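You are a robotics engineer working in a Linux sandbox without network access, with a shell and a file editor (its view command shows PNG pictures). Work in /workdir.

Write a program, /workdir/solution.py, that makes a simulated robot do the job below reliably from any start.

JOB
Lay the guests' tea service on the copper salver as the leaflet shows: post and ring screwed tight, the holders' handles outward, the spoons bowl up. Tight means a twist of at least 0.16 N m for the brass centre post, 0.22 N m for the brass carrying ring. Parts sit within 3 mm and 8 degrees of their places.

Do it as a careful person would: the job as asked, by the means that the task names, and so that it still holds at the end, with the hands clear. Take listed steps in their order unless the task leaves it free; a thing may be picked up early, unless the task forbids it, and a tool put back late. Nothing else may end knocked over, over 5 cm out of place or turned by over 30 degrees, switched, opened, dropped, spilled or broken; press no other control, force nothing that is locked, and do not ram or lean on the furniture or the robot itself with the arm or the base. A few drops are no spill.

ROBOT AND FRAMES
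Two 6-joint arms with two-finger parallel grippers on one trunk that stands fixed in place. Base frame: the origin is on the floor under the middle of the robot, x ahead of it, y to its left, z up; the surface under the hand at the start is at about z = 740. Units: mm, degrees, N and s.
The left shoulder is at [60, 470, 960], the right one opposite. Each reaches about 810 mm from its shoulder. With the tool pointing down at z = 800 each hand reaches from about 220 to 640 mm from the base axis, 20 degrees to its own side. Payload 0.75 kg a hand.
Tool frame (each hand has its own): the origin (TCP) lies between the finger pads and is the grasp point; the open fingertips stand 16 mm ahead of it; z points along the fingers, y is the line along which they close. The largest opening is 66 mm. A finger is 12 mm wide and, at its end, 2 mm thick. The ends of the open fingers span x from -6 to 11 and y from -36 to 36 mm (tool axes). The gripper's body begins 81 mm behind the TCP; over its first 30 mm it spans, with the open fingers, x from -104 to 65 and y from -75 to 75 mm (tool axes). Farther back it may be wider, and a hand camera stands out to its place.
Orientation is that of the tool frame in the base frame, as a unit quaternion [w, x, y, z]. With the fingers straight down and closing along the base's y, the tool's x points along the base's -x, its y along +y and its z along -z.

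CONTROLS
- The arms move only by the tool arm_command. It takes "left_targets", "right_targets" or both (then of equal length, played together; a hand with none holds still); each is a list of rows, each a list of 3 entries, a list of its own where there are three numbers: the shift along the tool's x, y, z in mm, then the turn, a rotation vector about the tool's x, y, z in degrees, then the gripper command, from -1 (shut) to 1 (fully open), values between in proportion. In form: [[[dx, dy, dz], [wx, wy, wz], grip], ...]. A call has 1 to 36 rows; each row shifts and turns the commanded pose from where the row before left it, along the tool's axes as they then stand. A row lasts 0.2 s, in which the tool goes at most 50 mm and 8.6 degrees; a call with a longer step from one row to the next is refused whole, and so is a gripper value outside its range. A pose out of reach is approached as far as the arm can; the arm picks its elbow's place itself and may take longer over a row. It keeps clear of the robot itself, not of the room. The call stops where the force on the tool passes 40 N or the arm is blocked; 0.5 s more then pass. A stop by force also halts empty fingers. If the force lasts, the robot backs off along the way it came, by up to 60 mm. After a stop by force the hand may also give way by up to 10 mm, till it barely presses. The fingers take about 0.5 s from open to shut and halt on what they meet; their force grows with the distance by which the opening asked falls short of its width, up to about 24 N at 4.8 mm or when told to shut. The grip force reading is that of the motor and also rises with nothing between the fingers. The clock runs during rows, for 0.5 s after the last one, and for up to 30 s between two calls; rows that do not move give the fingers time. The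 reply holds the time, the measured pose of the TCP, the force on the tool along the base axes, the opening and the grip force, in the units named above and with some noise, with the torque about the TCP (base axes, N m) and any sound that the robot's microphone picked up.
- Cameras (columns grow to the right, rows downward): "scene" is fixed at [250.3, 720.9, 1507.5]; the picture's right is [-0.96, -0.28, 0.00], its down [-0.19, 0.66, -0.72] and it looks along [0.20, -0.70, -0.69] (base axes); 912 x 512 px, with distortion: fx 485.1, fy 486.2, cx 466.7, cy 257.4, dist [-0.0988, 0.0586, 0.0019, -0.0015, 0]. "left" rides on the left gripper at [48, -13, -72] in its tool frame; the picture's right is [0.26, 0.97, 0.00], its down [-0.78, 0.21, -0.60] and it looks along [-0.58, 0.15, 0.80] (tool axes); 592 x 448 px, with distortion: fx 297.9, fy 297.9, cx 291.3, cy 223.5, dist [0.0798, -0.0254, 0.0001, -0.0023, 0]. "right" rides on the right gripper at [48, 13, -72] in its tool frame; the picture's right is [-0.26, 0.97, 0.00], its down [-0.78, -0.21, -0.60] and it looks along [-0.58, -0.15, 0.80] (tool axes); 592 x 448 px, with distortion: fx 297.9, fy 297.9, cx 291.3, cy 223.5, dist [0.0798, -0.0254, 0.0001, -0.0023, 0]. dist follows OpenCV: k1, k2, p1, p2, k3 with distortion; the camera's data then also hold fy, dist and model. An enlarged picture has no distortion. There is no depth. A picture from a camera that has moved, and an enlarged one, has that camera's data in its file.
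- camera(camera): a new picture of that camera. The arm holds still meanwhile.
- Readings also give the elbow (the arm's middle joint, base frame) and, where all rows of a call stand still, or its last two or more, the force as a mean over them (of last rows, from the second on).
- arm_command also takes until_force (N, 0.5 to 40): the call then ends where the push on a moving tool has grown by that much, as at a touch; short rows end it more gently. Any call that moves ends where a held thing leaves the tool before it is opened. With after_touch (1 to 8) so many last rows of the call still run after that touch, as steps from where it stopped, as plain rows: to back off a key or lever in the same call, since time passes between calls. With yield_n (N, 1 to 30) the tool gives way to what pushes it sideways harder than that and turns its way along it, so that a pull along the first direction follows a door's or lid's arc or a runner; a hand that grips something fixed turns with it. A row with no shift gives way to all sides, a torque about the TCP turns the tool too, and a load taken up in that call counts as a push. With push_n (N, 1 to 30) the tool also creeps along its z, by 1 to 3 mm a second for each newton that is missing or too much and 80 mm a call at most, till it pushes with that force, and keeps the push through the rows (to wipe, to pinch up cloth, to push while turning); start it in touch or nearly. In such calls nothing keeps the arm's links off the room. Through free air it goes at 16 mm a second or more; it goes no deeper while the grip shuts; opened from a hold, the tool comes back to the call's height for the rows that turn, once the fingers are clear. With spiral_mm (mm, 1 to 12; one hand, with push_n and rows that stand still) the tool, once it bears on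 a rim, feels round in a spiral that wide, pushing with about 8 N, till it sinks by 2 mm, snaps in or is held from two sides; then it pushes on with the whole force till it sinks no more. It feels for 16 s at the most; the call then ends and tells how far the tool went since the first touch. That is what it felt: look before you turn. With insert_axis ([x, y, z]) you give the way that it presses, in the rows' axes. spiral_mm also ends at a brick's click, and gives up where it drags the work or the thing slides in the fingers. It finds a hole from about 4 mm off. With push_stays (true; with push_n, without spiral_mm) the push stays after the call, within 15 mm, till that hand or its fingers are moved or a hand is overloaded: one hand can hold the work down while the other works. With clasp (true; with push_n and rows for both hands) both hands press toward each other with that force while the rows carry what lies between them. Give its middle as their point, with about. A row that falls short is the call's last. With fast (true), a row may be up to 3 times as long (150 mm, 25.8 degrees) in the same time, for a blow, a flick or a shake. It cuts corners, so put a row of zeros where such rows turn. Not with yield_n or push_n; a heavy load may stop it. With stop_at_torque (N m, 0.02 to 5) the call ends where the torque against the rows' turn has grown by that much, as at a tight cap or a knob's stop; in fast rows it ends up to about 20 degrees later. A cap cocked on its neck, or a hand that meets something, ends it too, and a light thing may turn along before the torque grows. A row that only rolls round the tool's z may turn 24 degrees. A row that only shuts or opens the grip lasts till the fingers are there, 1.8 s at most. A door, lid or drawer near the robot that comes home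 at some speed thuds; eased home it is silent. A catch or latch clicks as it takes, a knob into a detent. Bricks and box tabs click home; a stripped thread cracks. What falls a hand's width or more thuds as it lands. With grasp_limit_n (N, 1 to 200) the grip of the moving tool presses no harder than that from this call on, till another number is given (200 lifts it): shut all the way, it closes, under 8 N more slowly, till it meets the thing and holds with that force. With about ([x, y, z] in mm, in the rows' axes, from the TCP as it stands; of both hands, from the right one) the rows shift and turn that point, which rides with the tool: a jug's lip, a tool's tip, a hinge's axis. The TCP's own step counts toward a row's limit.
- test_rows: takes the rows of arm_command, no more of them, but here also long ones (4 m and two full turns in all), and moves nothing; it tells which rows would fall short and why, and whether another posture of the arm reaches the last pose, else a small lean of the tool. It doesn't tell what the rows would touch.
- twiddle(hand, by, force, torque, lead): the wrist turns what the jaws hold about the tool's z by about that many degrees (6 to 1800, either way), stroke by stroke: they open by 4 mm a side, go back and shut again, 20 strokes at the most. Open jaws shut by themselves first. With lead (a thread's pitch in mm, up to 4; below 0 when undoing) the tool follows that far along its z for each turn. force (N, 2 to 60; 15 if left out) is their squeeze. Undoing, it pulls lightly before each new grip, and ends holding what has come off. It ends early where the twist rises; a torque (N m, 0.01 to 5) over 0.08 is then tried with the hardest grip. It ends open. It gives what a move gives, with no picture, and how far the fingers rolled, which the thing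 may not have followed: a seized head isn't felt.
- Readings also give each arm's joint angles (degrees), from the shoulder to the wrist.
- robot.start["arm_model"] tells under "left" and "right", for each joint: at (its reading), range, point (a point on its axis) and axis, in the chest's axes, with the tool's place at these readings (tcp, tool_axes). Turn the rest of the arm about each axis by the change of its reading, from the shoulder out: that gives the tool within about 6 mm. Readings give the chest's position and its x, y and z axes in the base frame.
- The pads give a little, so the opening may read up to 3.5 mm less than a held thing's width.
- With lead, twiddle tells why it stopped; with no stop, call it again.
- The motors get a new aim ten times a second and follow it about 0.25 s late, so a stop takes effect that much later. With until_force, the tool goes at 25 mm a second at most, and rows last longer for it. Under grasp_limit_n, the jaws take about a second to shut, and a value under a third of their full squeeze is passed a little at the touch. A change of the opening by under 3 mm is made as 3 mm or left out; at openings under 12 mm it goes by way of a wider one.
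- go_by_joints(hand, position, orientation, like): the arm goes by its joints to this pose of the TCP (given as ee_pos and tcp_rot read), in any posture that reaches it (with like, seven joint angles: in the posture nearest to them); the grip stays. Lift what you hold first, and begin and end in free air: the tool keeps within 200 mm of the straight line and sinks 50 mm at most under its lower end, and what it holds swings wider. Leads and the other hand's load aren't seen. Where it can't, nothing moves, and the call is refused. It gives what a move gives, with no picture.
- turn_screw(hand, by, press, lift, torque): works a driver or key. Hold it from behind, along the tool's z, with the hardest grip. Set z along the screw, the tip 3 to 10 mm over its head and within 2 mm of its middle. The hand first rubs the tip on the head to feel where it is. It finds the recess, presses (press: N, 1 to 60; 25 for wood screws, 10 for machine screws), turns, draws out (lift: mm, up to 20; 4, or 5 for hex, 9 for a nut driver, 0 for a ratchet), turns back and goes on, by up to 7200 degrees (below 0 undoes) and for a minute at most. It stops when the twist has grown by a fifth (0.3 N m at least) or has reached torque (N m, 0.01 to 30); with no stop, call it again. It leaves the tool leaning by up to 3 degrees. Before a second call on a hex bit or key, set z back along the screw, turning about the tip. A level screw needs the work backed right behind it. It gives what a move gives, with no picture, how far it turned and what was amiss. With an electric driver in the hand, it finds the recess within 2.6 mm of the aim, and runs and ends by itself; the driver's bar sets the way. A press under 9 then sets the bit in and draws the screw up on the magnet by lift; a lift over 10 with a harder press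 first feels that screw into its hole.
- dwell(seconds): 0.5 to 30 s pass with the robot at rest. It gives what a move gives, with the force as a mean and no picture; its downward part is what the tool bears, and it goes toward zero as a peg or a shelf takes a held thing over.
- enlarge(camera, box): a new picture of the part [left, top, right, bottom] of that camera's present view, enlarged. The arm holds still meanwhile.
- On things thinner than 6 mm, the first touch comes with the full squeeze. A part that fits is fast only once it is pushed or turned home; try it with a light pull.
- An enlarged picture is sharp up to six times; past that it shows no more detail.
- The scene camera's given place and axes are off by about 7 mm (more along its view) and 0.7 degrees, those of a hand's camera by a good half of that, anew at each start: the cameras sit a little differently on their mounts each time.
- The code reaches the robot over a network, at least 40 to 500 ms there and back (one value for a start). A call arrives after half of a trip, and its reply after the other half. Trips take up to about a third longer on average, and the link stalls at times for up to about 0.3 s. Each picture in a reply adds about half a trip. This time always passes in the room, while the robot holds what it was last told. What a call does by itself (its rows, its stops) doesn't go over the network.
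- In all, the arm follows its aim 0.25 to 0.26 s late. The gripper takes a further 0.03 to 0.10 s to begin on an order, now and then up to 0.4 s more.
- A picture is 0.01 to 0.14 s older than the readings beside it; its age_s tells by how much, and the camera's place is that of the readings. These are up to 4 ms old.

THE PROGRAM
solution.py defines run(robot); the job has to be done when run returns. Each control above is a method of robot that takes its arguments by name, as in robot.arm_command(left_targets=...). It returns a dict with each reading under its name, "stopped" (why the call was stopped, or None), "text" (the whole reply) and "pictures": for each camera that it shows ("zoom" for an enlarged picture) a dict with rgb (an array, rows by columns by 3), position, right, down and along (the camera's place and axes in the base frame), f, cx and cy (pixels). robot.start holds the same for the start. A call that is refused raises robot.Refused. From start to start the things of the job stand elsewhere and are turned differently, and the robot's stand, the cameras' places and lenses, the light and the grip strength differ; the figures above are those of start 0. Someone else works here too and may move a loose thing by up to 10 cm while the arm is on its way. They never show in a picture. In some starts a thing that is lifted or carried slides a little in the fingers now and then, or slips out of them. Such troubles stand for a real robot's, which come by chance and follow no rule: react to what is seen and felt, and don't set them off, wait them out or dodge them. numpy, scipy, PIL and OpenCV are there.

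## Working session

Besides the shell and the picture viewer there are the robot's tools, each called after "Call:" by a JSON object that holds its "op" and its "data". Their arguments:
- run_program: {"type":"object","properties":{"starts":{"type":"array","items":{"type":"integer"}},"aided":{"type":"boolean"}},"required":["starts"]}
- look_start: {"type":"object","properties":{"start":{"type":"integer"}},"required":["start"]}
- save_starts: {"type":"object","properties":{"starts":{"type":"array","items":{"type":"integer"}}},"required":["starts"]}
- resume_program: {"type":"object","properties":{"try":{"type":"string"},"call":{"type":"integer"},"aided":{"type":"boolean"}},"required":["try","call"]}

Start 0 reads:
time_s: 0.0
left_ee_pos: [287.8, 14.3, 1047.3]
left_tcp_rot: [-0.004, 0.003, 1.0, 0.008]
left_wrist_force: [0.0, 0.8, -0.9]
left_torque: [-0.03, -0.03, 0.0]
left_finger_gap: 65.9
left_grasp_force: 0.0
left_joint angles: [63.4, 35.7, 0.0, 39.2, 0.0, 106.1, 63.1]
left_elbow: [160.1, 270.0, 1169.0]
right_ee_pos: [324.8, -341.3, 1090.3]
right_tcp_rot: [-0.005, -0.001, 1.0, -0.003]
right_wrist_force: [0.1, -0.8, 0.8]
right_torque: [-0.02, -0.02, 0.0]
right_finger_gap: 65.9
right_grasp_force: 0.1
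right_joint angles: [26.0, -11.6, 0.0, 97.0, 0.0, 95.3, 25.8]
right_elbow: [58.1, -471.0, 1266.0]
chest position: [0.0, 0.1, 960.0]
chest axes: [[1.0, 0.0, 0.0], [0.0, 1.0, 0.0], [0.0, 0.0, 1.0]]
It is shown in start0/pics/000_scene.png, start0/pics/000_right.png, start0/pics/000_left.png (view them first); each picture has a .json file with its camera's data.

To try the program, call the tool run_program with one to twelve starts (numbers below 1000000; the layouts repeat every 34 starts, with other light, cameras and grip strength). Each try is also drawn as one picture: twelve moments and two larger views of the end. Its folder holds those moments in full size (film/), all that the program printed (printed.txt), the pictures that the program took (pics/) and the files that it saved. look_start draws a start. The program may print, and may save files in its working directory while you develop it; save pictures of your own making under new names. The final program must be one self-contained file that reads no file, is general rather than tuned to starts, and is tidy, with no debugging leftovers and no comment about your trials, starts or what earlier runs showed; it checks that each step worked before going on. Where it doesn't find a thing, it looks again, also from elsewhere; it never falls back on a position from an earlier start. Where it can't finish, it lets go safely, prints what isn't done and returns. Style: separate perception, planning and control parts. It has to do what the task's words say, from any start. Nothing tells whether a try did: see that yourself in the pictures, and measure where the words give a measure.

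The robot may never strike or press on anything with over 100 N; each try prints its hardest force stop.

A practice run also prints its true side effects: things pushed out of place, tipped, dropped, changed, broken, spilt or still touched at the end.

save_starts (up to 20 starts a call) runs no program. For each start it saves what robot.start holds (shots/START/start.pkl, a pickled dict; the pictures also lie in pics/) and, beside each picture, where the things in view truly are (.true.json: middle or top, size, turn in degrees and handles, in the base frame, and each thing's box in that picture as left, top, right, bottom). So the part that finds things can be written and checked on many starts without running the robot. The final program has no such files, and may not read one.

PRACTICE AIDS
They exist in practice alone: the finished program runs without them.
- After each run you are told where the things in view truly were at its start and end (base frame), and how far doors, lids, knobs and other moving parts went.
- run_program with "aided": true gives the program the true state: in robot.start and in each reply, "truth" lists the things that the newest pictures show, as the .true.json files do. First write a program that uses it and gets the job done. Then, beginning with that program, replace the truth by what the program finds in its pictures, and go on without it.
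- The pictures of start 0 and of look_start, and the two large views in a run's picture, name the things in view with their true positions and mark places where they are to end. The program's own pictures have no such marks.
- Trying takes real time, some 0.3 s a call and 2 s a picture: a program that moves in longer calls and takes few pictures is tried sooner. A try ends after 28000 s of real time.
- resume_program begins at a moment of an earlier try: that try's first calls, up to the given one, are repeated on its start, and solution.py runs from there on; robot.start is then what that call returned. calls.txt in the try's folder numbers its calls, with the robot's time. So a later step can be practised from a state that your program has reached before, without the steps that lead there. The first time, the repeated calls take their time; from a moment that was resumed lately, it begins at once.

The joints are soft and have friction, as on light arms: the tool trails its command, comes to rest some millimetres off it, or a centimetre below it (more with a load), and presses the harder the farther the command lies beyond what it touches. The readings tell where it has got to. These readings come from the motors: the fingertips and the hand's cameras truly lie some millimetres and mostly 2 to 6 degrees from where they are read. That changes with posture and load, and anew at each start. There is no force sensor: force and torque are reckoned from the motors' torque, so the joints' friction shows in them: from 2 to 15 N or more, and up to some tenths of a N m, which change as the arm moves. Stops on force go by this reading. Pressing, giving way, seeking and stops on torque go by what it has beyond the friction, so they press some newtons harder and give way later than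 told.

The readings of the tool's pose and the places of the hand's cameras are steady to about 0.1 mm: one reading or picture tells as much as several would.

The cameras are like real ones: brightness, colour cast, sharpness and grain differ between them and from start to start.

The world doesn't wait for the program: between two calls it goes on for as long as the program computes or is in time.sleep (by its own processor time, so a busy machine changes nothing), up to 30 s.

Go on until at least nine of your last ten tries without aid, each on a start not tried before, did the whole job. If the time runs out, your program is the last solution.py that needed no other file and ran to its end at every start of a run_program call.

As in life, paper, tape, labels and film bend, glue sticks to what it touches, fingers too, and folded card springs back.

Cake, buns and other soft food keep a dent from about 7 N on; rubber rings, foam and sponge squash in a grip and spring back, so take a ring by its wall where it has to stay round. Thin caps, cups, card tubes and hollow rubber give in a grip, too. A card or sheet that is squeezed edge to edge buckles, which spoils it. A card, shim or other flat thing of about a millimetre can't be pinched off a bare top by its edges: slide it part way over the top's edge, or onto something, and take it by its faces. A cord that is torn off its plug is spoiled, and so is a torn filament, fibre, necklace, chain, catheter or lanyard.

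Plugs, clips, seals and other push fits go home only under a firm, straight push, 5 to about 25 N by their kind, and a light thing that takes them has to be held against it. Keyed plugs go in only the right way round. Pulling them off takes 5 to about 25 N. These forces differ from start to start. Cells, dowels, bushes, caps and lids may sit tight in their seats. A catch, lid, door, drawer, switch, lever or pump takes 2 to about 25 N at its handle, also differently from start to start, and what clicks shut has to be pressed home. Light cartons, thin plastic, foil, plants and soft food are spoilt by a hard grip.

```bash
cd /workdir; ls -laR . | head -50; cat start0/pics/*.json; nproc; free -g; python3 -V; pip list 2>/dev/null
```

```text
.:
total 16
drwxr-xr-x  4 agent agent 4096 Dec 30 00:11 .
drwxr-xr-x 22 root  root  4096 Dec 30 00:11 ..
drwxr-xr-x  2 agent agent 4096 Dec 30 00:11 pics
drwxr-xr-x  3 agent agent 4096 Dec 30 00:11 start0

./pics:
total 8
drwxr-xr-x 2 agent agent 4096 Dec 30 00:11 .
drwxr-xr-x 4 agent agent 4096 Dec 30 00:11 ..

./start0:
total 12
drwxr-xr-x 3 agent agent 4096 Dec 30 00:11 .
drwxr-xr-x 4 agent agent 4096 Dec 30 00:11 ..
drwxr-xr-x 2 agent agent 4096 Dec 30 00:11 pics

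./start0/pics:
total 1460
drwxr-xr-x 2 agent agent   4096 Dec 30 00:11 .
drwxr-xr-x 3 agent agent   4096 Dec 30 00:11 ..
-rw-r--r-- 1 agent agent    272 Jan  1  1970 000_left.json
-rw-r--r-- 1 agent agent 425616 Jan  1  1970 000_left.png
-rw-r--r-- 1 agent agent    275 Jan  1  1970 000_right.json
-rw-r--r-- 1 agent agent 339574 Jan  1  1970 000_right.png
-rw-r--r-- 1 agent agent    276 Jan  1  1970 000_scene.json
-rw-r--r-- 1 agent agent 705857 Jan  1  1970 000_scene.png
{"position": [240.1, 0.6, 1119.4], "right": [-0.2504, 0.9679, 0.0184], "down": [0.7815, 0.1909, 0.594], "along": [0.5714, 0.1631, -0.8043], "f": 297.9, "cx": 291.3, "cy": 223.5, "fy": 297.9, "dist": [0.0798, -0.0254, 0.0001, -0.0023, 0], "model": "radial", "age_s": 0.044}{"position": [277.0, -328.1, 1163.4], "right": [0.2552, 0.9669, -0.0073], "down": [0.7825, -0.202, 0.5889], "along": [0.568, -0.156, -0.8082], "f": 297.9, "cx": 291.3, "cy": 223.5, "fy": 297.9, "dist": [0.0798, -0.0254, 0.0001, -0.0023, 0], "model": "radial", "age_s": 0.023}{"position": [250.3, 720.9, 1507.5], "right": [-0.9599, -0.2805, 0.0], "down": [-0.1933, 0.6613, -0.7248], "along": [0.2033, -0.6957, -0.6889], "f": 485.1, "cx": 466.7, "cy": 257.4, "fy": 486.2, "dist": [-0.0988, 0.0586, 0.0019, -0.0015, 0], "model": "radial", "age_s": 0.025}2
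               total        used        free      shared  buff/cache   available
Mem:               3           0           3           0           0           3
Swap:              0           0           0
Python 3.13.15
```

View /workdir/start0/pics/000_scene.png

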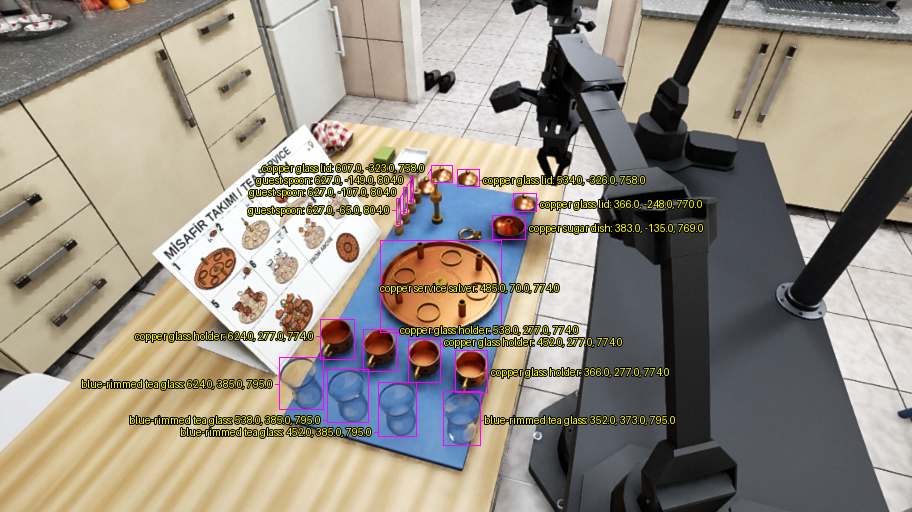

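View /workdir/start0/pics/000_right.png

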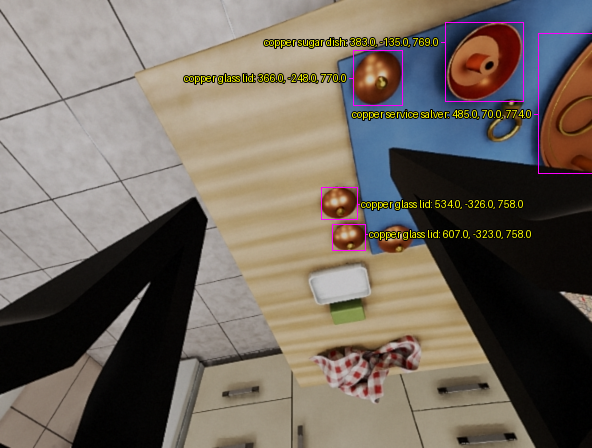

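View /workdir/start0/pics/000_left.png

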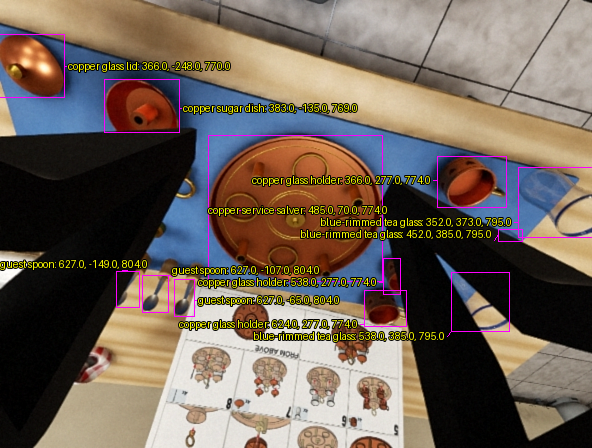

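Call:
{"op": "save_starts", "data": {"starts": [0,1,2,3,4,5,6,7,8,9,10,11,12,13,14,15,16,17,18,19]}}

```text
shots/0: start.pkl, pics/000_scene.true.json, pics/000_right.true.json, pics/000_left.true.json
shots/1: start.pkl, pics/000_scene.true.json, pics/000_right.true.json, pics/000_left.true.json
shots/2: start.pkl, pics/000_scene.true.json, pics/000_right.true.json, pics/000_left.true.json
shots/3: start.pkl, pics/000_scene.true.json, pics/000_right.true.json, pics/000_left.true.json
shots/4: start.pkl, pics/000_scene.true.json, pics/000_right.true.json, pics/000_left.true.json
shots/5: start.pkl, pics/000_scene.true.json, pics/000_right.true.json, pics/000_left.true.json
shots/6: start.pkl, pics/000_scene.true.json, pics/000_right.true.json, pics/000_left.true.json
shots/7: start.pkl, pics/000_scene.true.json, pics/000_right.true.json, pics/000_left.true.json
shots/8: start.pkl, pics/000_scene.true.json, pics/000_right.true.json, pics/000_left.true.json
shots/9: start.pkl, pics/000_scene.true.json, pics/000_right.true.json, pics/000_left.true.json
shots/10: start.pkl, pics/000_scene.true.json, pics/000_right.true.json, pics/000_left.true.json
shots/11: start.pkl, pics/000_scene.true.json, pics/000_right.true.json, pics/000_left.true.json
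shots/12: start.pkl, pics/000_scene.true.json, pics/000_right.true.json, pics/000_left.true.json
shots/13: start.pkl, pics/000_scene.true.json, pics/000_right.true.json, pics/000_left.true.json
shots/14: start.pkl, pics/000_scene.true.json, pics/000_right.true.json, pics/000_left.true.json
shots/15: start.pkl, pics/000_scene.true.json, pics/000_right.true.json, pics/000_left.true.json
shots/16: start.pkl, pics/000_scene.true.json, pics/000_right.true.json, pics/000_left.true.json
shots/17: start.pkl, pics/000_scene.true.json, pics/000_right.true.json, pics/000_left.true.json
shots/18: start.pkl, pics/000_scene.true.json, pics/000_right.true.json, pics/000_left.true.json
shots/19: start.pkl, pics/000_scene.true.json, pics/000_right.true.json, pics/000_left.true.json
```

```bash
cd /workdir; python3 -c "
import numpy, scipy, cv2, PIL; print(numpy.__version__, scipy.__version__, cv2.__version__, PIL.__version__)"; ls -R shots | head -30; cat shots/0/pics/*scene*.true.json
```

```text
2.3.5 1.16.1 4.12.0 12.3.0
shots:
0
1
10
11
12
13
14
15
16
17
18
19
2
3
4
5
6
7
8
9

shots/0:
pics
start.pkl

shots/0/pics:
000_left.json
000_left.png
000_left.true.json
{"time_s": 0.0, "things": [{"name": "copper service salver", "centre": [485.0, 70.0, 774.0], "size": [252.0, 252.0, 44.0], "yaw": -90.0, "tilt": 0, "foot_top_z": [752.0, 796.0], "box": [380, 240, 501, 332]}, {"name": "copper sugar dish", "centre": [383.0, -135.0, 769.0], "size": [76.0, 76.0, 34.0], "yaw": -90.0, "tilt": 0, "foot_top_z": [752.0, 786.0], "box": [492, 215, 525, 239]}, {"name": "copper glass holder", "centre": [366.0, 277.0, 774.0], "size": [80.0, 56.0, 43.0], "yaw": 90.0, "tilt": 0, "foot_top_z": [752.0, 795.0], "box": [455, 350, 487, 392]}, {"name": "blue-rimmed tea glass", "centre": [352.0, 373.0, 795.0], "size":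 [57.0, 57.0, 86.0], "yaw": -81.0, "tilt": 0, "foot_top_z": [752.0, 838.0], "box": [443, 391, 480, 445]}, {"name": "copper glass lid", "centre": [366.0, -248.0, 770.0], "size": [58.0, 58.0, 37.0], "yaw": -90.0, "tilt": 0, "foot_top_z": [752.0, 789.0], "box": [513, 193, 536, 211]}, {"name": "guest spoon", "centre": [627.0, -65.0, 804.0], "size": [19.0, 5.0, 105.0], "yaw": -90.0, "tilt": 4, "foot_top_z": [752.0, 857.0], "box": [396, 198, 400, 224]}, {"name": "copper glass holder", "centre": [452.0, 277.0, 774.0], "size": [80.0, 56.0, 43.0], "yaw": 90.0, "tilt": 0, "foot_top_z": [752.0, 795.0], "box": [408, 339, 440, 382]}, {"name": "blue-rimmed tea glass", "centre": [452.0, 385.0, 795.0], "size": [57.0, 57.0, 86.0], "yaw": -90.0, "tilt": 0, "foot_top_z": [752.0, 838.0], "box": [378, 382, 416, 436]}, {"name": "copper glass lid", "centre": [607.0, -323.0, 758.0], "size": [58.0, 58.0, 37.0], "yaw": 92.0, "tilt": 0, "foot_top_z": [740.0, 777.0], "box": [431, 165, 452, 182]}, {"name": "guest spoon", "centre": [627.0, -107.0, 804.0], "size": [19.0, 5.0, 105.0], "yaw": -90.0, "tilt": 4, "foot_top_z": [752.0, 857.0], "box": [403, 187, 407, 213]}, {"name": "copper glass holder", "centre": [538.0, 277.0, 774.0], "size": [80.0, 56.0, 43.0], "yaw": 90.0, "tilt": 0, "foot_top_z": [752.0, 795.0], "box": [363, 329, 396, 371]}, {"name": "blue-rimmed tea glass", "centre": [538.0, 385.0, 795.0], "size": [57.0, 57.0, 86.0], "yaw": -90.0, "tilt": 0, "foot_top_z": [752.0, 838.0], "box": [327, 369, 368, 422]}, {"name": "copper glass lid", "centre": [534.0, -326.0, 758.0], "size": [58.0, 58.0, 37.0], "yaw": 93.0, "tilt": 0, "foot_top_z": [740.0, 777.0], "box": [457, 169, 479, 186]}, {"name": "guest spoon", "centre": [627.0, -149.0, 804.0], "size": [19.0, 5.0, 105.0], "yaw": -90.0, "tilt": 4, "foot_top_z":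 [752.0, 857.0], "box": [410, 177, 413, 202]}, {"name": "copper glass holder", "centre": [624.0, 277.0, 774.0], "size": [80.0, 56.0, 43.0], "yaw": 90.0, "tilt": 0, "foot_top_z": [752.0, 795.0], "box": [320, 319, 354, 359]}, {"name": "blue-rimmed tea glass", "centre": [624.0, 385.0, 795.0], "size": [57.0, 57.0, 86.0], "yaw": -90.0, "tilt": 0, "foot_top_z": [752.0, 838.0], "box": [279, 357, 323, 409]}]}
```

```bash
cd /workdir; python3 -c "
import pickle,json
s=pickle.load(open('shots/0/start.pkl','rb'))
for k,v in s.items():
    if k=='pictures':
        for kk,vv in v.items(): print(kk,{a:(b if a!='rgb' else b.shape) for a,b in vv.items()})
    else: print(k,':',v)
for i in range(6):
    seen={}
    for c in ['scene','left','right']:
        for t in json.load(open(f'shots/{i}/pics/000_{c}.true.json'))['things']:
            seen[(t['name'],tuple(t['centre']))]=t
    print('---',i)
    for k in sorted(seen): t=seen[k]; print({a:b for a,b in t.items() if a!='box'})
"
cat > montage.py <<'E'
import sys,cv2,numpy as np
def montage(files,out,cols=2,scale=1.0):
    ims=[cv2.imread(f) if isinstance(f,str) else f for f in files]
    h=max(i.shape[0] for i in ims); w=max(i.shape[1] for i in ims)
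    rows=(len(ims)+cols-1)//cols
    M=np.zeros((rows*h,cols*w,3),np.uint8)
    for k,i in enumerate(ims):
        M[(k//cols)*h:(k//cols)*h+i.shape[0],(k%cols)*w:(k%cols)*w+i.shape[1]]=i
    if scale!=1: M=cv2.resize(M,None,fx=scale,fy=scale,interpolation=cv2.INTER_AREA if scale<1 else cv2.INTER_CUBIC)
    cv2.imwrite(out,M)
if __name__=='__main__':
    montage(sys.argv[4:],sys.argv[1],int(sys.argv[2]),float(sys.argv[3]))
E
mkdir -p v; python3 montage.py v/m.png 2 1 shots/{0,1,2,3,4,5}/pics/000_scene.png
```

```text
stopped : None
text : time_s: 0.0
left_ee_pos: [287.8, 14.3, 1047.3]
left_tcp_rot: [-0.004, 0.003, 1.0, 0.008]
left_wrist_force: [0.0, 0.8, -0.9]
left_torque: [-0.03, -0.03, 0.0]
left_finger_gap: 65.9
left_grasp_force: 0.0
left_joint angles: [63.4, 35.7, 0.0, 39.2, 0.0, 106.1, 63.1]
left_elbow: [160.1, 270.0, 1169.0]
right_ee_pos: [324.8, -341.3, 1090.3]
right_tcp_rot: [-0.005, -0.001, 1.0, -0.003]
right_wrist_force: [0.1, -0.8, 0.8]
right_torque: [-0.02, -0.02, 0.0]
right_finger_gap: 65.9
right_grasp_force: 0.1
right_joint angles: [26.0, -11.6, 0.0, 97.0, 0.0, 95.3, 25.8]
right_elbow: [58.1, -471.0, 1266.0]
chest position: [0.0, 0.1, 960.0]
chest axes: [[1.0, 0.0, 0.0], [0.0, 1.0, 0.0], [0.0, 0.0, 1.0]]
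time_s : 0.0
left_ee_pos : [287.8, 14.3, 1047.3]
left_tcp_rot : [-0.004, 0.003, 1.0, 0.008]
left_wrist_force : [0.0, 0.8, -0.9]
left_torque : [-0.03, -0.03, 0.0]
left_finger_gap : 65.9
left_grasp_force : 0.0
left_joint angles : [63.4, 35.7, 0.0, 39.2, 0.0, 106.1, 63.1]
left_elbow : [160.1, 270.0, 1169.0]
right_ee_pos : [324.8, -341.3, 1090.3]
right_tcp_rot : [-0.005, -0.001, 1.0, -0.003]
right_wrist_force : [0.1, -0.8, 0.8]
right_torque : [-0.02, -0.02, 0.0]
right_finger_gap : 65.9
right_grasp_force : 0.1
right_joint angles : [26.0, -11.6, 0.0, 97.0, 0.0, 95.3, 25.8]
right_elbow : [58.1, -471.0, 1266.0]
chest position : [0.0, 0.1, 960.0]
chest axes : [[1.0, 0.0, 0.0], [0.0, 1.0, 0.0], [0.0, 0.0, 1.0]]
scene {'position': array([ 250.3,  720.9, 1507.5]), 'right': array([-0.9599, -0.2805,  0.    ]), 'down': array([-0.1933,  0.6613, -0.7248]), 'along': array([ 0.2033, -0.6957, -0.6889]), 'f': 485.1, 'cx': 466.7, 'cy': 257.4, 'fy': 486.2, 'dist': array([-0.0988,  0.0586,  0.0019, -0.0015,  0.    ]), 'model': 'radial', 'age_s': 0.025, 'rgb': (512, 912, 3)}
right {'position': array([ 277. , -328.1, 1163.4]), 'right': array([ 0.2552,  0.9669, -0.0073]), 'down': array([ 0.7825, -0.202 ,  0.5889]), 'along': array([ 0.568 , -0.156 , -0.8082]), 'f': 297.9, 'cx': 291.3, 'cy': 223.5, 'fy': 297.9, 'dist': array([ 0.0798, -0.0254,  0.0001, -0.0023,  0.    ]), 'model': 'radial', 'age_s': 0.023, 'rgb': (448, 592, 3)}
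left {'position': array([2.4010e+02, 6.0000e-01, 1.1194e+03]), 'right': array([-0.2504,  0.9679,  0.0184]), 'down': array([0.7815, 0.1909, 0.594 ]), 'along': array([ 0.5714,  0.1631, -0.8043]), 'f': 297.9, 'cx': 291.3, 'cy': 223.5, 'fy': 297.9, 'dist': array([ 0.0798, -0.0254,  0.0001, -0.0023,  0.    ]), 'model': 'radial', 'age_s': 0.044, 'rgb': (448, 592, 3)}
arm_model : {'left': {'at': [63.43, 35.71, 0.0, 39.21, 0.04, 106.11, 63.09], 'range': [[-175.0, 175.0], [-104.0, 70.0], [0.0, 0.0], [2.0, 178.0], [-175.0, 175.0], [-105.0, 126.0], [-175.0, 175.0]], 'point': [[60.0, 470.0, -48.1], [60.0, 470.0, 0.0], [60.0, 470.0, 0.0], [159.9, 270.1, 208.8], [246.3, 97.4, 260.9], [289.5, 11.1, 286.9], [288.6, 12.7, 182.2]], 'axis': [[0.0, 0.0, -1.0], [0.8944, 0.4472, 0.0], [0.0, 0.0, 0.0], [0.8944, 0.4472, 0.0], [-0.4318, 0.8636, -0.2603], [0.8945, 0.4471, -0.0006], [0.0085, -0.0156, 0.9998]], 'slides': [False, False, False, False, False, False, False], 'tcp': [287.8, 14.2, 87.2], 'tool_axes': [[-1.0, 0.0054, 0.0078], [0.0055, 0.9999, 0.0156], [-0.0077, 0.0156, -0.9998]]}, 'right': {'at': [25.96, -11.59, 0.0, 97.0, -0.01, 95.34, 25.84], 'range': [[-175.0, 175.0], [-104.0, 70.0], [0.0, 0.0], [2.0, 178.0], [-175.0, 175.0], [-105.0, 126.0], [-175.0, 175.0]], 'point': [[60.0, -470.0, -48.0], [60.0, -470.0, 0.0], [60.0, -470.0, 0.0], [58.3, -470.8, 305.8], [237.5, -383.6, 321.8], [327.1, -339.9, 329.8], [325.9, -340.6, 225.1]], 'axis': [[0.0, 0.0, 1.0], [-0.4377, 0.8991, 0.0], [0.0, 0.0, 0.0], [-0.4377, 0.8991, 0.0], [0.8962, 0.4363, 0.0799], [-0.4377, 0.8991, -0.0002], [-0.0118, -0.0059, -0.9999]], 'slides': [False, False, False, False, False, False, False], 'tcp': [324.9, -341.1, 130.1], 'tool_axes': [[-0.9999, -0.0013, 0.011], [-0.0014, 1.0, -0.0059], [-0.011, -0.0059, -0.9999]]}}
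--- 0
{'name': 'blue-rimmed tea glass', 'centre': [352.0, 373.0, 795.0], 'size': [57.0, 57.0, 86.0], 'yaw': -81.0, 'tilt': 0, 'foot_top_z': [752.0, 838.0]}
{'name': 'blue-rimmed tea glass', 'centre': [452.0, 385.0, 795.0], 'size': [57.0, 57.0, 86.0], 'yaw': -90.0, 'tilt': 0, 'foot_top_z': [752.0, 838.0]}
{'name': 'blue-rimmed tea glass', 'centre': [538.0, 385.0, 795.0], 'size': [57.0, 57.0, 86.0], 'yaw': -90.0, 'tilt': 0, 'foot_top_z': [752.0, 838.0]}
{'name': 'blue-rimmed tea glass', 'centre': [624.0, 385.0, 795.0], 'size': [57.0, 57.0, 86.0], 'yaw': -90.0, 'tilt': 0, 'foot_top_z': [752.0, 838.0]}
{'name': 'copper glass holder', 'centre': [366.0, 277.0, 774.0], 'size': [80.0, 56.0, 43.0], 'yaw': 90.0, 'tilt': 0, 'foot_top_z': [752.0, 795.0]}
{'name': 'copper glass holder', 'centre': [452.0, 277.0, 774.0], 'size': [80.0, 56.0, 43.0], 'yaw': 90.0, 'tilt': 0, 'foot_top_z': [752.0, 795.0]}
{'name': 'copper glass holder', 'centre': [538.0, 277.0, 774.0], 'size': [80.0, 56.0, 43.0], 'yaw': 90.0, 'tilt': 0, 'foot_top_z': [752.0, 795.0]}
{'name': 'copper glass holder', 'centre': [624.0, 277.0, 774.0], 'size': [80.0, 56.0, 43.0], 'yaw': 90.0, 'tilt': 0, 'foot_top_z': [752.0, 795.0]}
{'name': 'copper glass lid', 'centre': [366.0, -248.0, 770.0], 'size': [58.0, 58.0, 37.0], 'yaw': -90.0, 'tilt': 0, 'foot_top_z': [752.0, 789.0]}
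{'name': 'copper glass lid', 'centre': [534.0, -326.0, 758.0], 'size': [58.0, 58.0, 37.0], 'yaw': 93.0, 'tilt': 0, 'foot_top_z': [740.0, 777.0]}
{'name': 'copper glass lid', 'centre': [607.0, -323.0, 758.0], 'size': [58.0, 58.0, 37.0], 'yaw': 92.0, 'tilt': 0, 'foot_top_z': [740.0, 777.0]}
{'name': 'copper service salver', 'centre': [485.0, 70.0, 774.0], 'size': [252.0, 252.0, 44.0], 'yaw': -90.0, 'tilt': 0, 'foot_top_z': [752.0, 796.0]}
{'name': 'copper sugar dish', 'centre': [383.0, -135.0, 769.0], 'size': [76.0, 76.0, 34.0], 'yaw': -90.0, 'tilt': 0, 'foot_top_z': [752.0, 786.0]}
{'name': 'guest spoon', 'centre': [627.0, -149.0, 804.0], 'size': [19.0, 5.0, 105.0], 'yaw': -90.0, 'tilt': 4, 'foot_top_z': [752.0, 857.0]}
{'name': 'guest spoon', 'centre': [627.0, -107.0, 804.0], 'size': [19.0, 5.0, 105.0], 'yaw': -90.0, 'tilt': 4, 'foot_top_z': [752.0, 857.0]}
{'name': 'guest spoon', 'centre': [627.0, -65.0, 804.0], 'size': [19.0, 5.0, 105.0], 'yaw': -90.0, 'tilt': 4, 'foot_top_z': [752.0, 857.0]}
--- 1
{'name': 'blue-rimmed tea glass', 'centre': [365.0, 533.0, 783.0], 'size': [57.0, 57.0, 86.0], 'yaw': 26.0, 'tilt': 0, 'foot_top_z': [740.0, 826.0]}
{'name': 'blue-rimmed tea glass', 'centre': [452.0, 435.0, 795.0], 'size': [57.0, 57.0, 86.0], 'yaw': -90.0, 'tilt': 0, 'foot_top_z': [752.0, 838.0]}
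{'name': 'blue-rimmed tea glass', 'centre': [538.0, 435.0, 795.0], 'size': [57.0, 57.0, 86.0], 'yaw': -90.0, 'tilt': 0, 'foot_top_z': [752.0, 838.0]}
{'name': 'blue-rimmed tea glass', 'centre': [624.0, 435.0, 795.0], 'size': [57.0, 57.0, 86.0], 'yaw': -90.0, 'tilt': 0, 'foot_top_z': [752.0, 838.0]}
{'name': 'copper glass holder', 'centre': [332.0, 309.0, 774.0], 'size': [80.0, 56.0, 43.0], 'yaw': 138.0, 'tilt': 0, 'foot_top_z': [752.0, 795.0]}
{'name': 'copper glass holder', 'centre': [452.0, 327.0, 774.0], 'size': [80.0, 56.0, 43.0], 'yaw': 90.0, 'tilt': 0, 'foot_top_z': [752.0, 795.0]}
{'name': 'copper glass holder', 'centre': [538.0, 327.0, 774.0], 'size': [80.0, 56.0, 43.0], 'yaw': 90.0, 'tilt': 0, 'foot_top_z': [752.0, 795.0]}
{'name': 'copper glass holder', 'centre': [624.0, 327.0, 774.0], 'size': [80.0, 56.0, 43.0], 'yaw': 90.0, 'tilt': 0, 'foot_top_z': [752.0, 795.0]}
{'name': 'copper glass lid', 'centre': [346.0, -213.0, 770.0], 'size': [58.0, 58.0, 37.0], 'yaw': 20.0, 'tilt': 0, 'foot_top_z': [752.0, 789.0]}
{'name': 'copper glass lid', 'centre': [448.0, -162.0, 770.0], 'size': [58.0, 58.0, 37.0], 'yaw': 23.0, 'tilt': 0, 'foot_top_z': [752.0, 789.0]}
{'name': 'copper glass lid', 'centre': [619.0, -289.0, 758.0], 'size': [58.0, 58.0, 37.0], 'yaw': 89.0, 'tilt': 0, 'foot_top_z': [740.0, 777.0]}
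{'name': 'copper service salver', 'centre': [485.0, 120.0, 774.0], 'size': [252.0, 252.0, 44.0], 'yaw': -90.0, 'tilt': 0, 'foot_top_z': [752.0, 796.0]}
{'name': 'copper sugar dish', 'centre': [327.0, -95.0, 767.0], 'size': [76.0, 76.0, 34.0], 'yaw': -4.0, 'tilt': 27, 'foot_top_z': [734.0, 800.0]}
{'name': 'guest spoon', 'centre': [627.0, -99.0, 804.0], 'size': [19.0, 5.0, 105.0], 'yaw': -90.0, 'tilt': 4, 'foot_top_z': [752.0, 857.0]}
{'name': 'guest spoon', 'centre': [627.0, -57.0, 804.0], 'size': [19.0, 5.0, 105.0], 'yaw': -90.0, 'tilt': 4, 'foot_top_z': [752.0, 857.0]}
{'name': 'guest spoon', 'centre': [627.0, -15.0, 804.0], 'size': [19.0, 5.0, 105.0], 'yaw': -90.0, 'tilt': 4, 'foot_top_z': [752.0, 857.0]}
--- 2
{'name': 'blue-rimmed tea glass', 'centre': [226.0, 560.0, 765.0], 'size': [57.0, 57.0, 86.0], 'yaw': -168.0, 'tilt': 86, 'foot_top_z': [724.0, 806.0]}
{'name': 'blue-rimmed tea glass', 'centre': [352.0, 435.0, 795.0], 'size': [57.0, 57.0, 86.0], 'yaw': -90.0, 'tilt': 0, 'foot_top_z': [752.0, 838.0]}
{'name': 'blue-rimmed tea glass', 'centre': [438.0, 435.0, 795.0], 'size': [57.0, 57.0, 86.0], 'yaw': -90.0, 'tilt': 0, 'foot_top_z': [752.0, 838.0]}
{'name': 'blue-rimmed tea glass', 'centre': [524.0, 435.0, 795.0], 'size': [57.0, 57.0, 86.0], 'yaw': -90.0, 'tilt': 0, 'foot_top_z': [752.0, 838.0]}
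{'name': 'copper glass holder', 'centre': [266.0, 327.0, 774.0], 'size': [80.0, 56.0, 43.0], 'yaw': 90.0, 'tilt': 0, 'foot_top_z': [752.0, 795.0]}
{'name': 'copper glass holder', 'centre': [352.0, 327.0, 774.0], 'size': [80.0, 56.0, 43.0], 'yaw': 90.0, 'tilt': 0, 'foot_top_z': [752.0, 795.0]}
{'name': 'copper glass holder', 'centre': [438.0, 327.0, 774.0], 'size': [80.0, 56.0, 43.0], 'yaw': 90.0, 'tilt': 0, 'foot_top_z': [752.0, 795.0]}
{'name': 'copper glass holder', 'centre': [524.0, 327.0, 774.0], 'size': [80.0, 56.0, 43.0], 'yaw': 90.0, 'tilt': 0, 'foot_top_z': [752.0, 795.0]}
{'name': 'copper glass lid', 'centre': [246.0, -224.0, 770.0], 'size': [58.0, 58.0, 37.0], 'yaw': -69.0, 'tilt': 0, 'foot_top_z': [752.0, 789.0]}
{'name': 'copper glass lid', 'centre': [347.0, -193.0, 770.0], 'size': [58.0, 58.0, 37.0], 'yaw': -88.0, 'tilt': 0, 'foot_top_z': [752.0, 789.0]}
{'name': 'copper glass lid', 'centre': [356.0, -266.0, 761.0], 'size': [58.0, 58.0, 37.0], 'yaw': 2.0, 'tilt': 7, 'foot_top_z': [739.0, 783.0]}
{'name': 'copper service salver', 'centre': [385.0, 120.0, 774.0], 'size': [252.0, 252.0, 44.0], 'yaw': -90.0, 'tilt': 0, 'foot_top_z': [752.0, 796.0]}
{'name': 'copper sugar dish', 'centre': [253.0, -77.0, 769.0], 'size': [76.0, 76.0, 34.0], 'yaw': -4.0, 'tilt': 0, 'foot_top_z': [752.0, 786.0]}
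{'name': 'guest spoon', 'centre': [527.0, -99.0, 804.0], 'size': [19.0, 5.0, 105.0], 'yaw': -90.0, 'tilt': 4, 'foot_top_z': [752.0, 857.0]}
{'name': 'guest spoon', 'centre': [527.0, -57.0, 804.0], 'size': [19.0, 5.0, 105.0], 'yaw': -90.0, 'tilt': 4, 'foot_top_z': [752.0, 857.0]}
{'name': 'guest spoon', 'centre': [527.0, -15.0, 804.0], 'size': [19.0, 5.0, 105.0], 'yaw': -90.0, 'tilt': 4, 'foot_top_z': [752.0, 857.0]}
--- 3
{'name': 'blue-rimmed tea glass', 'centre': [332.0, 669.0, 765.0], 'size': [57.0, 57.0, 86.0], 'yaw': 11.0, 'tilt': 86, 'foot_top_z': [725.0, 805.0]}
{'name': 'blue-rimmed tea glass', 'centre': [452.0, 535.0, 795.0], 'size': [57.0, 57.0, 86.0], 'yaw': -90.0, 'tilt': 0, 'foot_top_z': [752.0, 838.0]}
{'name': 'blue-rimmed tea glass', 'centre': [538.0, 535.0, 795.0], 'size': [57.0, 57.0, 86.0], 'yaw': -90.0, 'tilt': 0, 'foot_top_z': [752.0, 838.0]}
{'name': 'blue-rimmed tea glass', 'centre': [624.0, 535.0, 795.0], 'size': [57.0, 57.0, 86.0], 'yaw': -90.0, 'tilt': 0, 'foot_top_z': [752.0, 838.0]}
{'name': 'copper glass holder', 'centre': [366.0, 427.0, 774.0], 'size': [80.0, 56.0, 43.0], 'yaw': 90.0, 'tilt': 0, 'foot_top_z': [752.0, 795.0]}
{'name': 'copper glass holder', 'centre': [452.0, 427.0, 774.0], 'size': [80.0, 56.0, 43.0], 'yaw': 90.0, 'tilt': 0, 'foot_top_z': [752.0, 795.0]}
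{'name': 'copper glass holder', 'centre': [538.0, 427.0, 774.0], 'size': [80.0, 56.0, 43.0], 'yaw': 90.0, 'tilt': 0, 'foot_top_z': [752.0, 795.0]}
{'name': 'copper glass holder', 'centre': [624.0, 427.0, 774.0], 'size': [80.0, 56.0, 43.0], 'yaw': 90.0, 'tilt': 0, 'foot_top_z': [752.0, 795.0]}
{'name': 'copper glass lid', 'centre': [380.0, -106.0, 770.0], 'size': [58.0, 58.0, 37.0], 'yaw': 13.0, 'tilt': 0, 'foot_top_z': [752.0, 789.0]}
{'name': 'copper glass lid', 'centre': [493.0, -181.0, 758.0], 'size': [58.0, 58.0, 37.0], 'yaw': -81.0, 'tilt': 0, 'foot_top_z': [740.0, 777.0]}
{'name': 'copper glass lid', 'centre': [538.0, -98.0, 770.0], 'size': [58.0, 58.0, 37.0], 'yaw': -90.0, 'tilt': 0, 'foot_top_z': [752.0, 789.0]}
{'name': 'copper service salver', 'centre': [485.0, 220.0, 774.0], 'size': [252.0, 252.0, 44.0], 'yaw': -90.0, 'tilt': 0, 'foot_top_z': [752.0, 796.0]}
{'name': 'copper sugar dish', 'centre': [339.0, 22.0, 769.0], 'size': [76.0, 76.0, 34.0], 'yaw': 74.0, 'tilt': 0, 'foot_top_z': [752.0, 786.0]}
{'name': 'guest spoon', 'centre': [627.0, 1.0, 804.0], 'size': [19.0, 5.0, 105.0], 'yaw': -90.0, 'tilt': 4, 'foot_top_z': [752.0, 857.0]}
{'name': 'guest spoon', 'centre': [627.0, 43.0, 804.0], 'size': [19.0, 5.0, 105.0], 'yaw': -90.0, 'tilt': 4, 'foot_top_z': [752.0, 857.0]}
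{'name': 'guest spoon', 'centre': [627.0, 85.0, 804.0], 'size': [19.0, 5.0, 105.0], 'yaw': -90.0, 'tilt': 4, 'foot_top_z': [752.0, 857.0]}
--- 4
{'name': 'blue-rimmed tea glass', 'centre': [367.0, 672.0, 765.0], 'size': [57.0, 57.0, 86.0], 'yaw': 167.0, 'tilt': 86, 'foot_top_z': [725.0, 805.0]}
{'name': 'blue-rimmed tea glass', 'centre': [452.0, 535.0, 795.0], 'size': [57.0, 57.0, 86.0], 'yaw': -90.0, 'tilt': 0, 'foot_top_z': [752.0, 838.0]}
{'name': 'blue-rimmed tea glass', 'centre': [538.0, 535.0, 795.0], 'size': [57.0, 57.0, 86.0], 'yaw': -90.0, 'tilt': 0, 'foot_top_z': [752.0, 838.0]}
{'name': 'blue-rimmed tea glass', 'centre': [681.0, 645.0, 765.0], 'size': [57.0, 57.0, 86.0], 'yaw': -22.0, 'tilt': 86, 'foot_top_z': [727.0, 804.0]}
{'name': 'copper glass holder', 'centre': [349.0, 413.0, 774.0], 'size': [80.0, 56.0, 43.0], 'yaw': 58.0, 'tilt': 0, 'foot_top_z': [752.0, 795.0]}
{'name': 'copper glass holder', 'centre': [452.0, 427.0, 774.0], 'size': [80.0, 56.0, 43.0], 'yaw': 90.0, 'tilt': 0, 'foot_top_z': [752.0, 795.0]}
{'name': 'copper glass holder', 'centre': [538.0, 427.0, 774.0], 'size': [80.0, 56.0, 43.0], 'yaw': 90.0, 'tilt': 0, 'foot_top_z': [752.0, 795.0]}
{'name': 'copper glass holder', 'centre': [624.0, 427.0, 774.0], 'size': [80.0, 56.0, 43.0], 'yaw': 90.0, 'tilt': 0, 'foot_top_z': [752.0, 795.0]}
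{'name': 'copper glass lid', 'centre': [318.0, -96.0, 765.0], 'size': [58.0, 58.0, 37.0], 'yaw': 98.0, 'tilt': 21, 'foot_top_z': [736.0, 794.0]}
{'name': 'copper glass lid', 'centre': [444.0, -178.0, 758.0], 'size': [58.0, 58.0, 37.0], 'yaw': -177.0, 'tilt': 0, 'foot_top_z': [740.0, 777.0]}
{'name': 'copper glass lid', 'centre': [538.0, -98.0, 770.0], 'size': [58.0, 58.0, 37.0], 'yaw': -90.0, 'tilt': 0, 'foot_top_z': [752.0, 789.0]}
{'name': 'copper service salver', 'centre': [485.0, 220.0, 774.0], 'size': [252.0, 252.0, 44.0], 'yaw': -90.0, 'tilt': 0, 'foot_top_z': [752.0, 796.0]}
{'name': 'copper sugar dish', 'centre': [372.0, 26.0, 769.0], 'size': [76.0, 76.0, 34.0], 'yaw': -19.0, 'tilt': 0, 'foot_top_z': [752.0, 786.0]}
{'name': 'guest spoon', 'centre': [627.0, 1.0, 804.0], 'size': [19.0, 5.0, 105.0], 'yaw': -90.0, 'tilt': 4, 'foot_top_z': [752.0, 857.0]}
{'name': 'guest spoon', 'centre': [627.0, 43.0, 804.0], 'size': [19.0, 5.0, 105.0], 'yaw': -90.0, 'tilt': 4, 'foot_top_z': [752.0, 857.0]}
{'name': 'guest spoon', 'centre': [627.0, 85.0, 804.0], 'size': [19.0, 5.0, 105.0], 'yaw': -90.0, 'tilt': 4, 'foot_top_z': [752.0, 857.0]}
--- 5
{'name': 'blue-rimmed tea glass', 'centre': [229.0, 515.0, 765.0], 'size': [57.0, 57.0, 86.0], 'yaw': -153.0, 'tilt': 86, 'foot_top_z': [727.0, 804.0]}
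{'name': 'blue-rimmed tea glass', 'centre': [352.0, 385.0, 795.0], 'size': [57.0, 57.0, 86.0], 'yaw': -90.0, 'tilt': 0, 'foot_top_z': [752.0, 838.0]}
{'name': 'blue-rimmed tea glass', 'centre': [438.0, 385.0, 795.0], 'size': [57.0, 57.0, 86.0], 'yaw': -90.0, 'tilt': 0, 'foot_top_z': [752.0, 838.0]}
{'name': 'blue-rimmed tea glass', 'centre': [524.0, 385.0, 795.0], 'size': [57.0, 57.0, 86.0], 'yaw': -90.0, 'tilt': 0, 'foot_top_z': [752.0, 838.0]}
{'name': 'copper glass holder', 'centre': [266.0, 277.0, 774.0], 'size': [80.0, 56.0, 43.0], 'yaw': 90.0, 'tilt': 0, 'foot_top_z': [752.0, 795.0]}
{'name': 'copper glass holder', 'centre': [352.0, 277.0, 774.0], 'size': [80.0, 56.0, 43.0], 'yaw': 90.0, 'tilt': 0, 'foot_top_z': [752.0, 795.0]}
{'name': 'copper glass holder', 'centre': [438.0, 277.0, 774.0], 'size': [80.0, 56.0, 43.0], 'yaw': 90.0, 'tilt': 0, 'foot_top_z': [752.0, 795.0]}
{'name': 'copper glass holder', 'centre': [524.0, 277.0, 774.0], 'size': [80.0, 56.0, 43.0], 'yaw': 90.0, 'tilt': 0, 'foot_top_z': [752.0, 795.0]}
{'name': 'copper glass lid', 'centre': [266.0, -248.0, 770.0], 'size': [58.0, 58.0, 37.0], 'yaw': -90.0, 'tilt': 0, 'foot_top_z': [752.0, 789.0]}
{'name': 'copper glass lid', 'centre': [352.0, -248.0, 770.0], 'size': [58.0, 58.0, 37.0], 'yaw': -90.0, 'tilt': 0, 'foot_top_z': [752.0, 789.0]}
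{'name': 'copper glass lid', 'centre': [438.0, -248.0, 770.0], 'size': [58.0, 58.0, 37.0], 'yaw': -90.0, 'tilt': 0, 'foot_top_z': [752.0, 789.0]}
{'name': 'copper service salver', 'centre': [385.0, 70.0, 774.0], 'size': [252.0, 252.0, 44.0], 'yaw': -90.0, 'tilt': 0, 'foot_top_z': [752.0, 796.0]}
{'name': 'copper sugar dish', 'centre': [283.0, -135.0, 769.0], 'size': [76.0, 76.0, 34.0], 'yaw': -90.0, 'tilt': 0, 'foot_top_z': [752.0, 786.0]}
{'name': 'guest spoon', 'centre': [527.0, -149.0, 804.0], 'size': [19.0, 5.0, 105.0], 'yaw': -90.0, 'tilt': 4, 'foot_top_z': [752.0, 857.0]}
{'name': 'guest spoon', 'centre': [527.0, -107.0, 804.0], 'size': [19.0, 5.0, 105.0], 'yaw': -90.0, 'tilt': 4, 'foot_top_z': [752.0, 857.0]}
{'name': 'guest spoon', 'centre': [527.0, -65.0, 804.0], 'size': [19.0, 5.0, 105.0], 'yaw': -90.0, 'tilt': 4, 'foot_top_z': [752.0, 857.0]}
```

View /workdir/v/m.png

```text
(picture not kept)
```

Call:
{"op": "save_starts", "data": {"starts": [20,21,22,23,24,25,26,27,28,29,30,31,32,33,34,35,36,37,38,39]}}

```text
shots/20: start.pkl, pics/000_scene.true.json, pics/000_right.true.json, pics/000_left.true.json
shots/21: start.pkl, pics/000_scene.true.json, pics/000_right.true.json, pics/000_left.true.json
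shots/22: start.pkl, pics/000_scene.true.json, pics/000_right.true.json, pics/000_left.true.json
shots/23: start.pkl, pics/000_scene.true.json, pics/000_right.true.json, pics/000_left.true.json
shots/24: start.pkl, pics/000_scene.true.json, pics/000_right.true.json, pics/000_left.true.json
shots/25: start.pkl, pics/000_scene.true.json, pics/000_right.true.json, pics/000_left.true.json
shots/26: start.pkl, pics/000_scene.true.json, pics/000_right.true.json, pics/000_left.true.json
shots/27: start.pkl, pics/000_scene.true.json, pics/000_right.true.json, pics/000_left.true.json
shots/28: start.pkl, pics/000_scene.true.json, pics/000_right.true.json, pics/000_left.true.json
shots/29: start.pkl, pics/000_scene.true.json, pics/000_right.true.json, pics/000_left.true.json
shots/30: start.pkl, pics/000_scene.true.json, pics/000_right.true.json, pics/000_left.true.json
shots/31: start.pkl, pics/000_scene.true.json, pics/000_right.true.json, pics/000_left.true.json
shots/32: start.pkl, pics/000_scene.true.json, pics/000_right.true.json, pics/000_left.true.json
shots/33: start.pkl, pics/000_scene.true.json, pics/000_right.true.json, pics/000_left.true.json
shots/34: start.pkl, pics/000_scene.true.json, pics/000_right.true.json, pics/000_left.true.json
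shots/35: start.pkl, pics/000_scene.true.json, pics/000_right.true.json, pics/000_left.true.json
shots/36: start.pkl, pics/000_scene.true.json, pics/000_right.true.json, pics/000_left.true.json
shots/37: start.pkl, pics/000_scene.true.json, pics/000_right.true.json, pics/000_left.true.json
shots/38: start.pkl, pics/000_scene.true.json, pics/000_right.true.json, pics/000_left.true.json
shots/39: start.pkl, pics/000_scene.true.json, pics/000_right.true.json, pics/000_left.true.json
```

```bash
cd /workdir; cat > solution.py <<'E'
import numpy as np, cv2
def run(robot):
    for i,b in enumerate([[420,40,650,230],[500,60,580,140],[560,70,640,150],[420,100,520,200],[480,100,560,180],[545,130,625,210],[495,160,575,240],[370,200,540,310],[510,200,690,340],[300,110,470,260],[440,290,670,440]]):
        r=robot.enlarge(camera='scene',box=b)
        print({k:(v if k!='rgb' else v.shape) for k,v in r['pictures']['zoom'].items()})
    print(r['text'])
    print([a for a in dir(robot) if not a.startswith('_')])
E
```

```text
(no output)
```

Call:
{"op": "run_program", "data": {"starts": [2], "aided": true}}

```text
start 2: the program ran to its end; ended at 1 s after 11 calls; force stops 0; side effects: none; picture: runs/003_start2/film.png
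truly, at the start (base frame, mm): copper service salver middle [385.0, 120.0, 774.0], turned -90.0 degrees; copper sugar dish middle [253.0, -77.0, 769.0], turned -4.0 degrees; copper glass holder middle [266.0, 327.0, 774.0], turned 90.0 degrees; blue-rimmed tea glass middle [226.0, 560.0, 765.0], turned -168.0 degrees; copper glass lid middle [246.0, -224.0, 770.0], turned -69.0 degrees; guest spoon middle [527.0, -15.0, 804.0], turned -90.0 degrees; copper glass holder middle [352.0, 327.0, 774.0], turned 90.0 degrees; blue-rimmed tea glass middle [352.0, 435.0, 795.0], turned -90.0 degrees; copper glass lid middle [356.0, -266.0, 761.0], turned 2.0 degrees; guest spoon middle [527.0, -57.0, 804.0], turned -90.0 degrees; copper glass holder middle [438.0, 327.0, 774.0], turned 90.0 degrees; blue-rimmed tea glass middle [438.0, 435.0, 795.0], turned -90.0 degrees; copper glass lid middle [347.0, -193.0, 770.0], turned -88.0 degrees; guest spoon middle [527.0, -99.0, 804.0], turned -90.0 degrees; copper glass holder middle [524.0, 327.0, 774.0], turned 90.0 degrees; blue-rimmed tea glass middle [524.0, 435.0, 795.0], turned -90.0 degrees
truly, at the end (base frame, mm): copper service salver middle [385.0, 120.0, 774.0], turned -90.0 degrees; copper sugar dish middle [253.0, -77.0, 769.0], turned -4.0 degrees; copper glass holder middle [266.0, 327.0, 774.0], turned 90.0 degrees; blue-rimmed tea glass middle [226.0, 560.0, 765.0], turned -168.0 degrees; copper glass lid middle [246.0, -224.0, 770.0], turned -69.0 degrees; guest spoon middle [527.0, -15.0, 804.0], turned -90.0 degrees; copper glass holder middle [352.0, 327.0, 774.0], turned 90.0 degrees; blue-rimmed tea glass middle [352.0, 435.0, 795.0], turned -90.0 degrees; copper glass lid middle [356.0, -266.0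, 761.0], turned 2.0 degrees; guest spoon middle [527.0, -57.0, 804.0], turned -90.0 degrees; copper glass holder middle [438.0, 327.0, 774.0], turned 90.0 degrees; blue-rimmed tea glass middle [438.0, 435.0, 795.0], turned -90.0 degrees; copper glass lid middle [347.0, -193.0, 770.0], turned -88.0 degrees; guest spoon middle [527.0, -99.0, 804.0], turned -90.0 degrees; copper glass holder middle [524.0, 327.0, 774.0], turned 90.0 degrees; blue-rimmed tea glass middle [524.0, 435.0, 795.0], turned -90.0 degrees
ng': array([ 0.5566,  0.587 , -0.5878]), 'f': 3945.9, 'cx': -7.8, 'cy': 1248.8, 'age_s': 0.053, 'rgb': (514, 912, 3)}
{'position': array([-224.3, -548.7, 1412.8]), 'right': array([ 0.7256, -0.6881,  0.    ]), 'down': array([-0.4045, -0.4265, -0.809 ]), 'along': array([ 0.5566,  0.587 , -0.5878]), 'f': 3929.5, 'cx': -385.0, 'cy': 1184.6, 'age_s': 0.04, 'rgb': (514, 912, 3)}
{'position': array([-224.3, -548.7, 1412.8]), 'right': array([ 0.7256, -0.6881,  0.    ]), 'down': array([-0.4045, -0.4265, -0.809 ]), 'along': array([ 0.5566,  0.587 , -0.5878]), 'f': 3212.0, 'cx': 438.6, 'cy': 805.2, 'age_s': 0.027, 'rgb': (514, 912, 3)}
{'position': array([-224.3, -548.7, 1412.8]), 'right': array([ 0.7256, -0.6881,  0.    ]), 'down': array([-0.4045, -0.4265, -0.809 ]), 'along': array([ 0.5566,  0.587 , -0.5878]), 'f': 3996.2, 'cx': 115.3, 'cy': 1003.5, 'age_s': 0.037, 'rgb': (514, 912, 3)}
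{'position': array([-224.3, -548.7, 1412.8]), 'right': array([ 0.7256, -0.6881,  0.    ]), 'down': array([-0.4045, -0.4265, -0.809 ]), 'along': array([ 0.5566,  0.587 , -0.5878]), 'f': 3992.0, 'cx': -298.7, 'cy': 813.4, 'age_s': 0.024, 'rgb': (514, 912, 3)}
{'position': array([-224.3, -548.7, 1412.8]), 'right': array([ 0.7256, -0.6881,  0.    ]), 'down': array([-0.4045, -0.4265, -0.809 ]), 'along': array([ 0.5566,  0.587 , -0.5878]), 'f': 4034.8, 'cx': 17.2, 'cy': 625.0, 'age_s': 0.035, 'rgb': (514, 912, 3)}
{'position': array([-224.3, -548.7, 1412.8]), 'right': array([ 0.7256, -0.6881,  0.    ]), 'down': array([-0.4045, -0.4265, -0.809 ]), 'along': array([ 0.5566,  0.587 , -0.5878]), 'f': 2947.9, 'cx': 510.7, 'cy': 268.3, 'age_s': 0.022, 'rgb': (514, 912, 3)}
{'position': array([-224.3, -548.7, 1412.8]), 'right': array([ 0.7256, -0.6881,  0.    ]), 'down': array([-0.4045, -0.4265, -0.809 ]), 'along': array([ 0.5566,  0.587 , -0.5878]), 'f': 2291.2, 'cx': -33.7, 'cy': 211.3, 'age_s': 0.042, 'rgb': (514, 912, 3)}
{'position': array([-224.3, -548.7, 1412.8]), 'right': array([ 0.7256, -0.6881,  0.    ]), 'down': array([-0.4045, -0.4265, -0.809 ]), 'along': array([ 0.5566,  0.587 , -0.5878]), 'f': 2141.4, 'cx': 735.9, 'cy': 505.0, 'age_s': 0.029, 'rgb': (514, 912, 3)}
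{'position': array([-224.3, -548.7, 1412.8]), 'right': array([ 0.7256, -0.6881,  0.    ]), 'down': array([-0.4045, -0.4265, -0.809 ]), 'along': array([ 0.5566,  0.587 , -0.5878]), 'f': 2126.8, 'cx': 152.5, 'cy': -109.5, 'age_s': 0.04, 'rgb': (514, 912, 3)}
3.37 times; it has an f, cx and cy of its own
['Refused', 'start']
```

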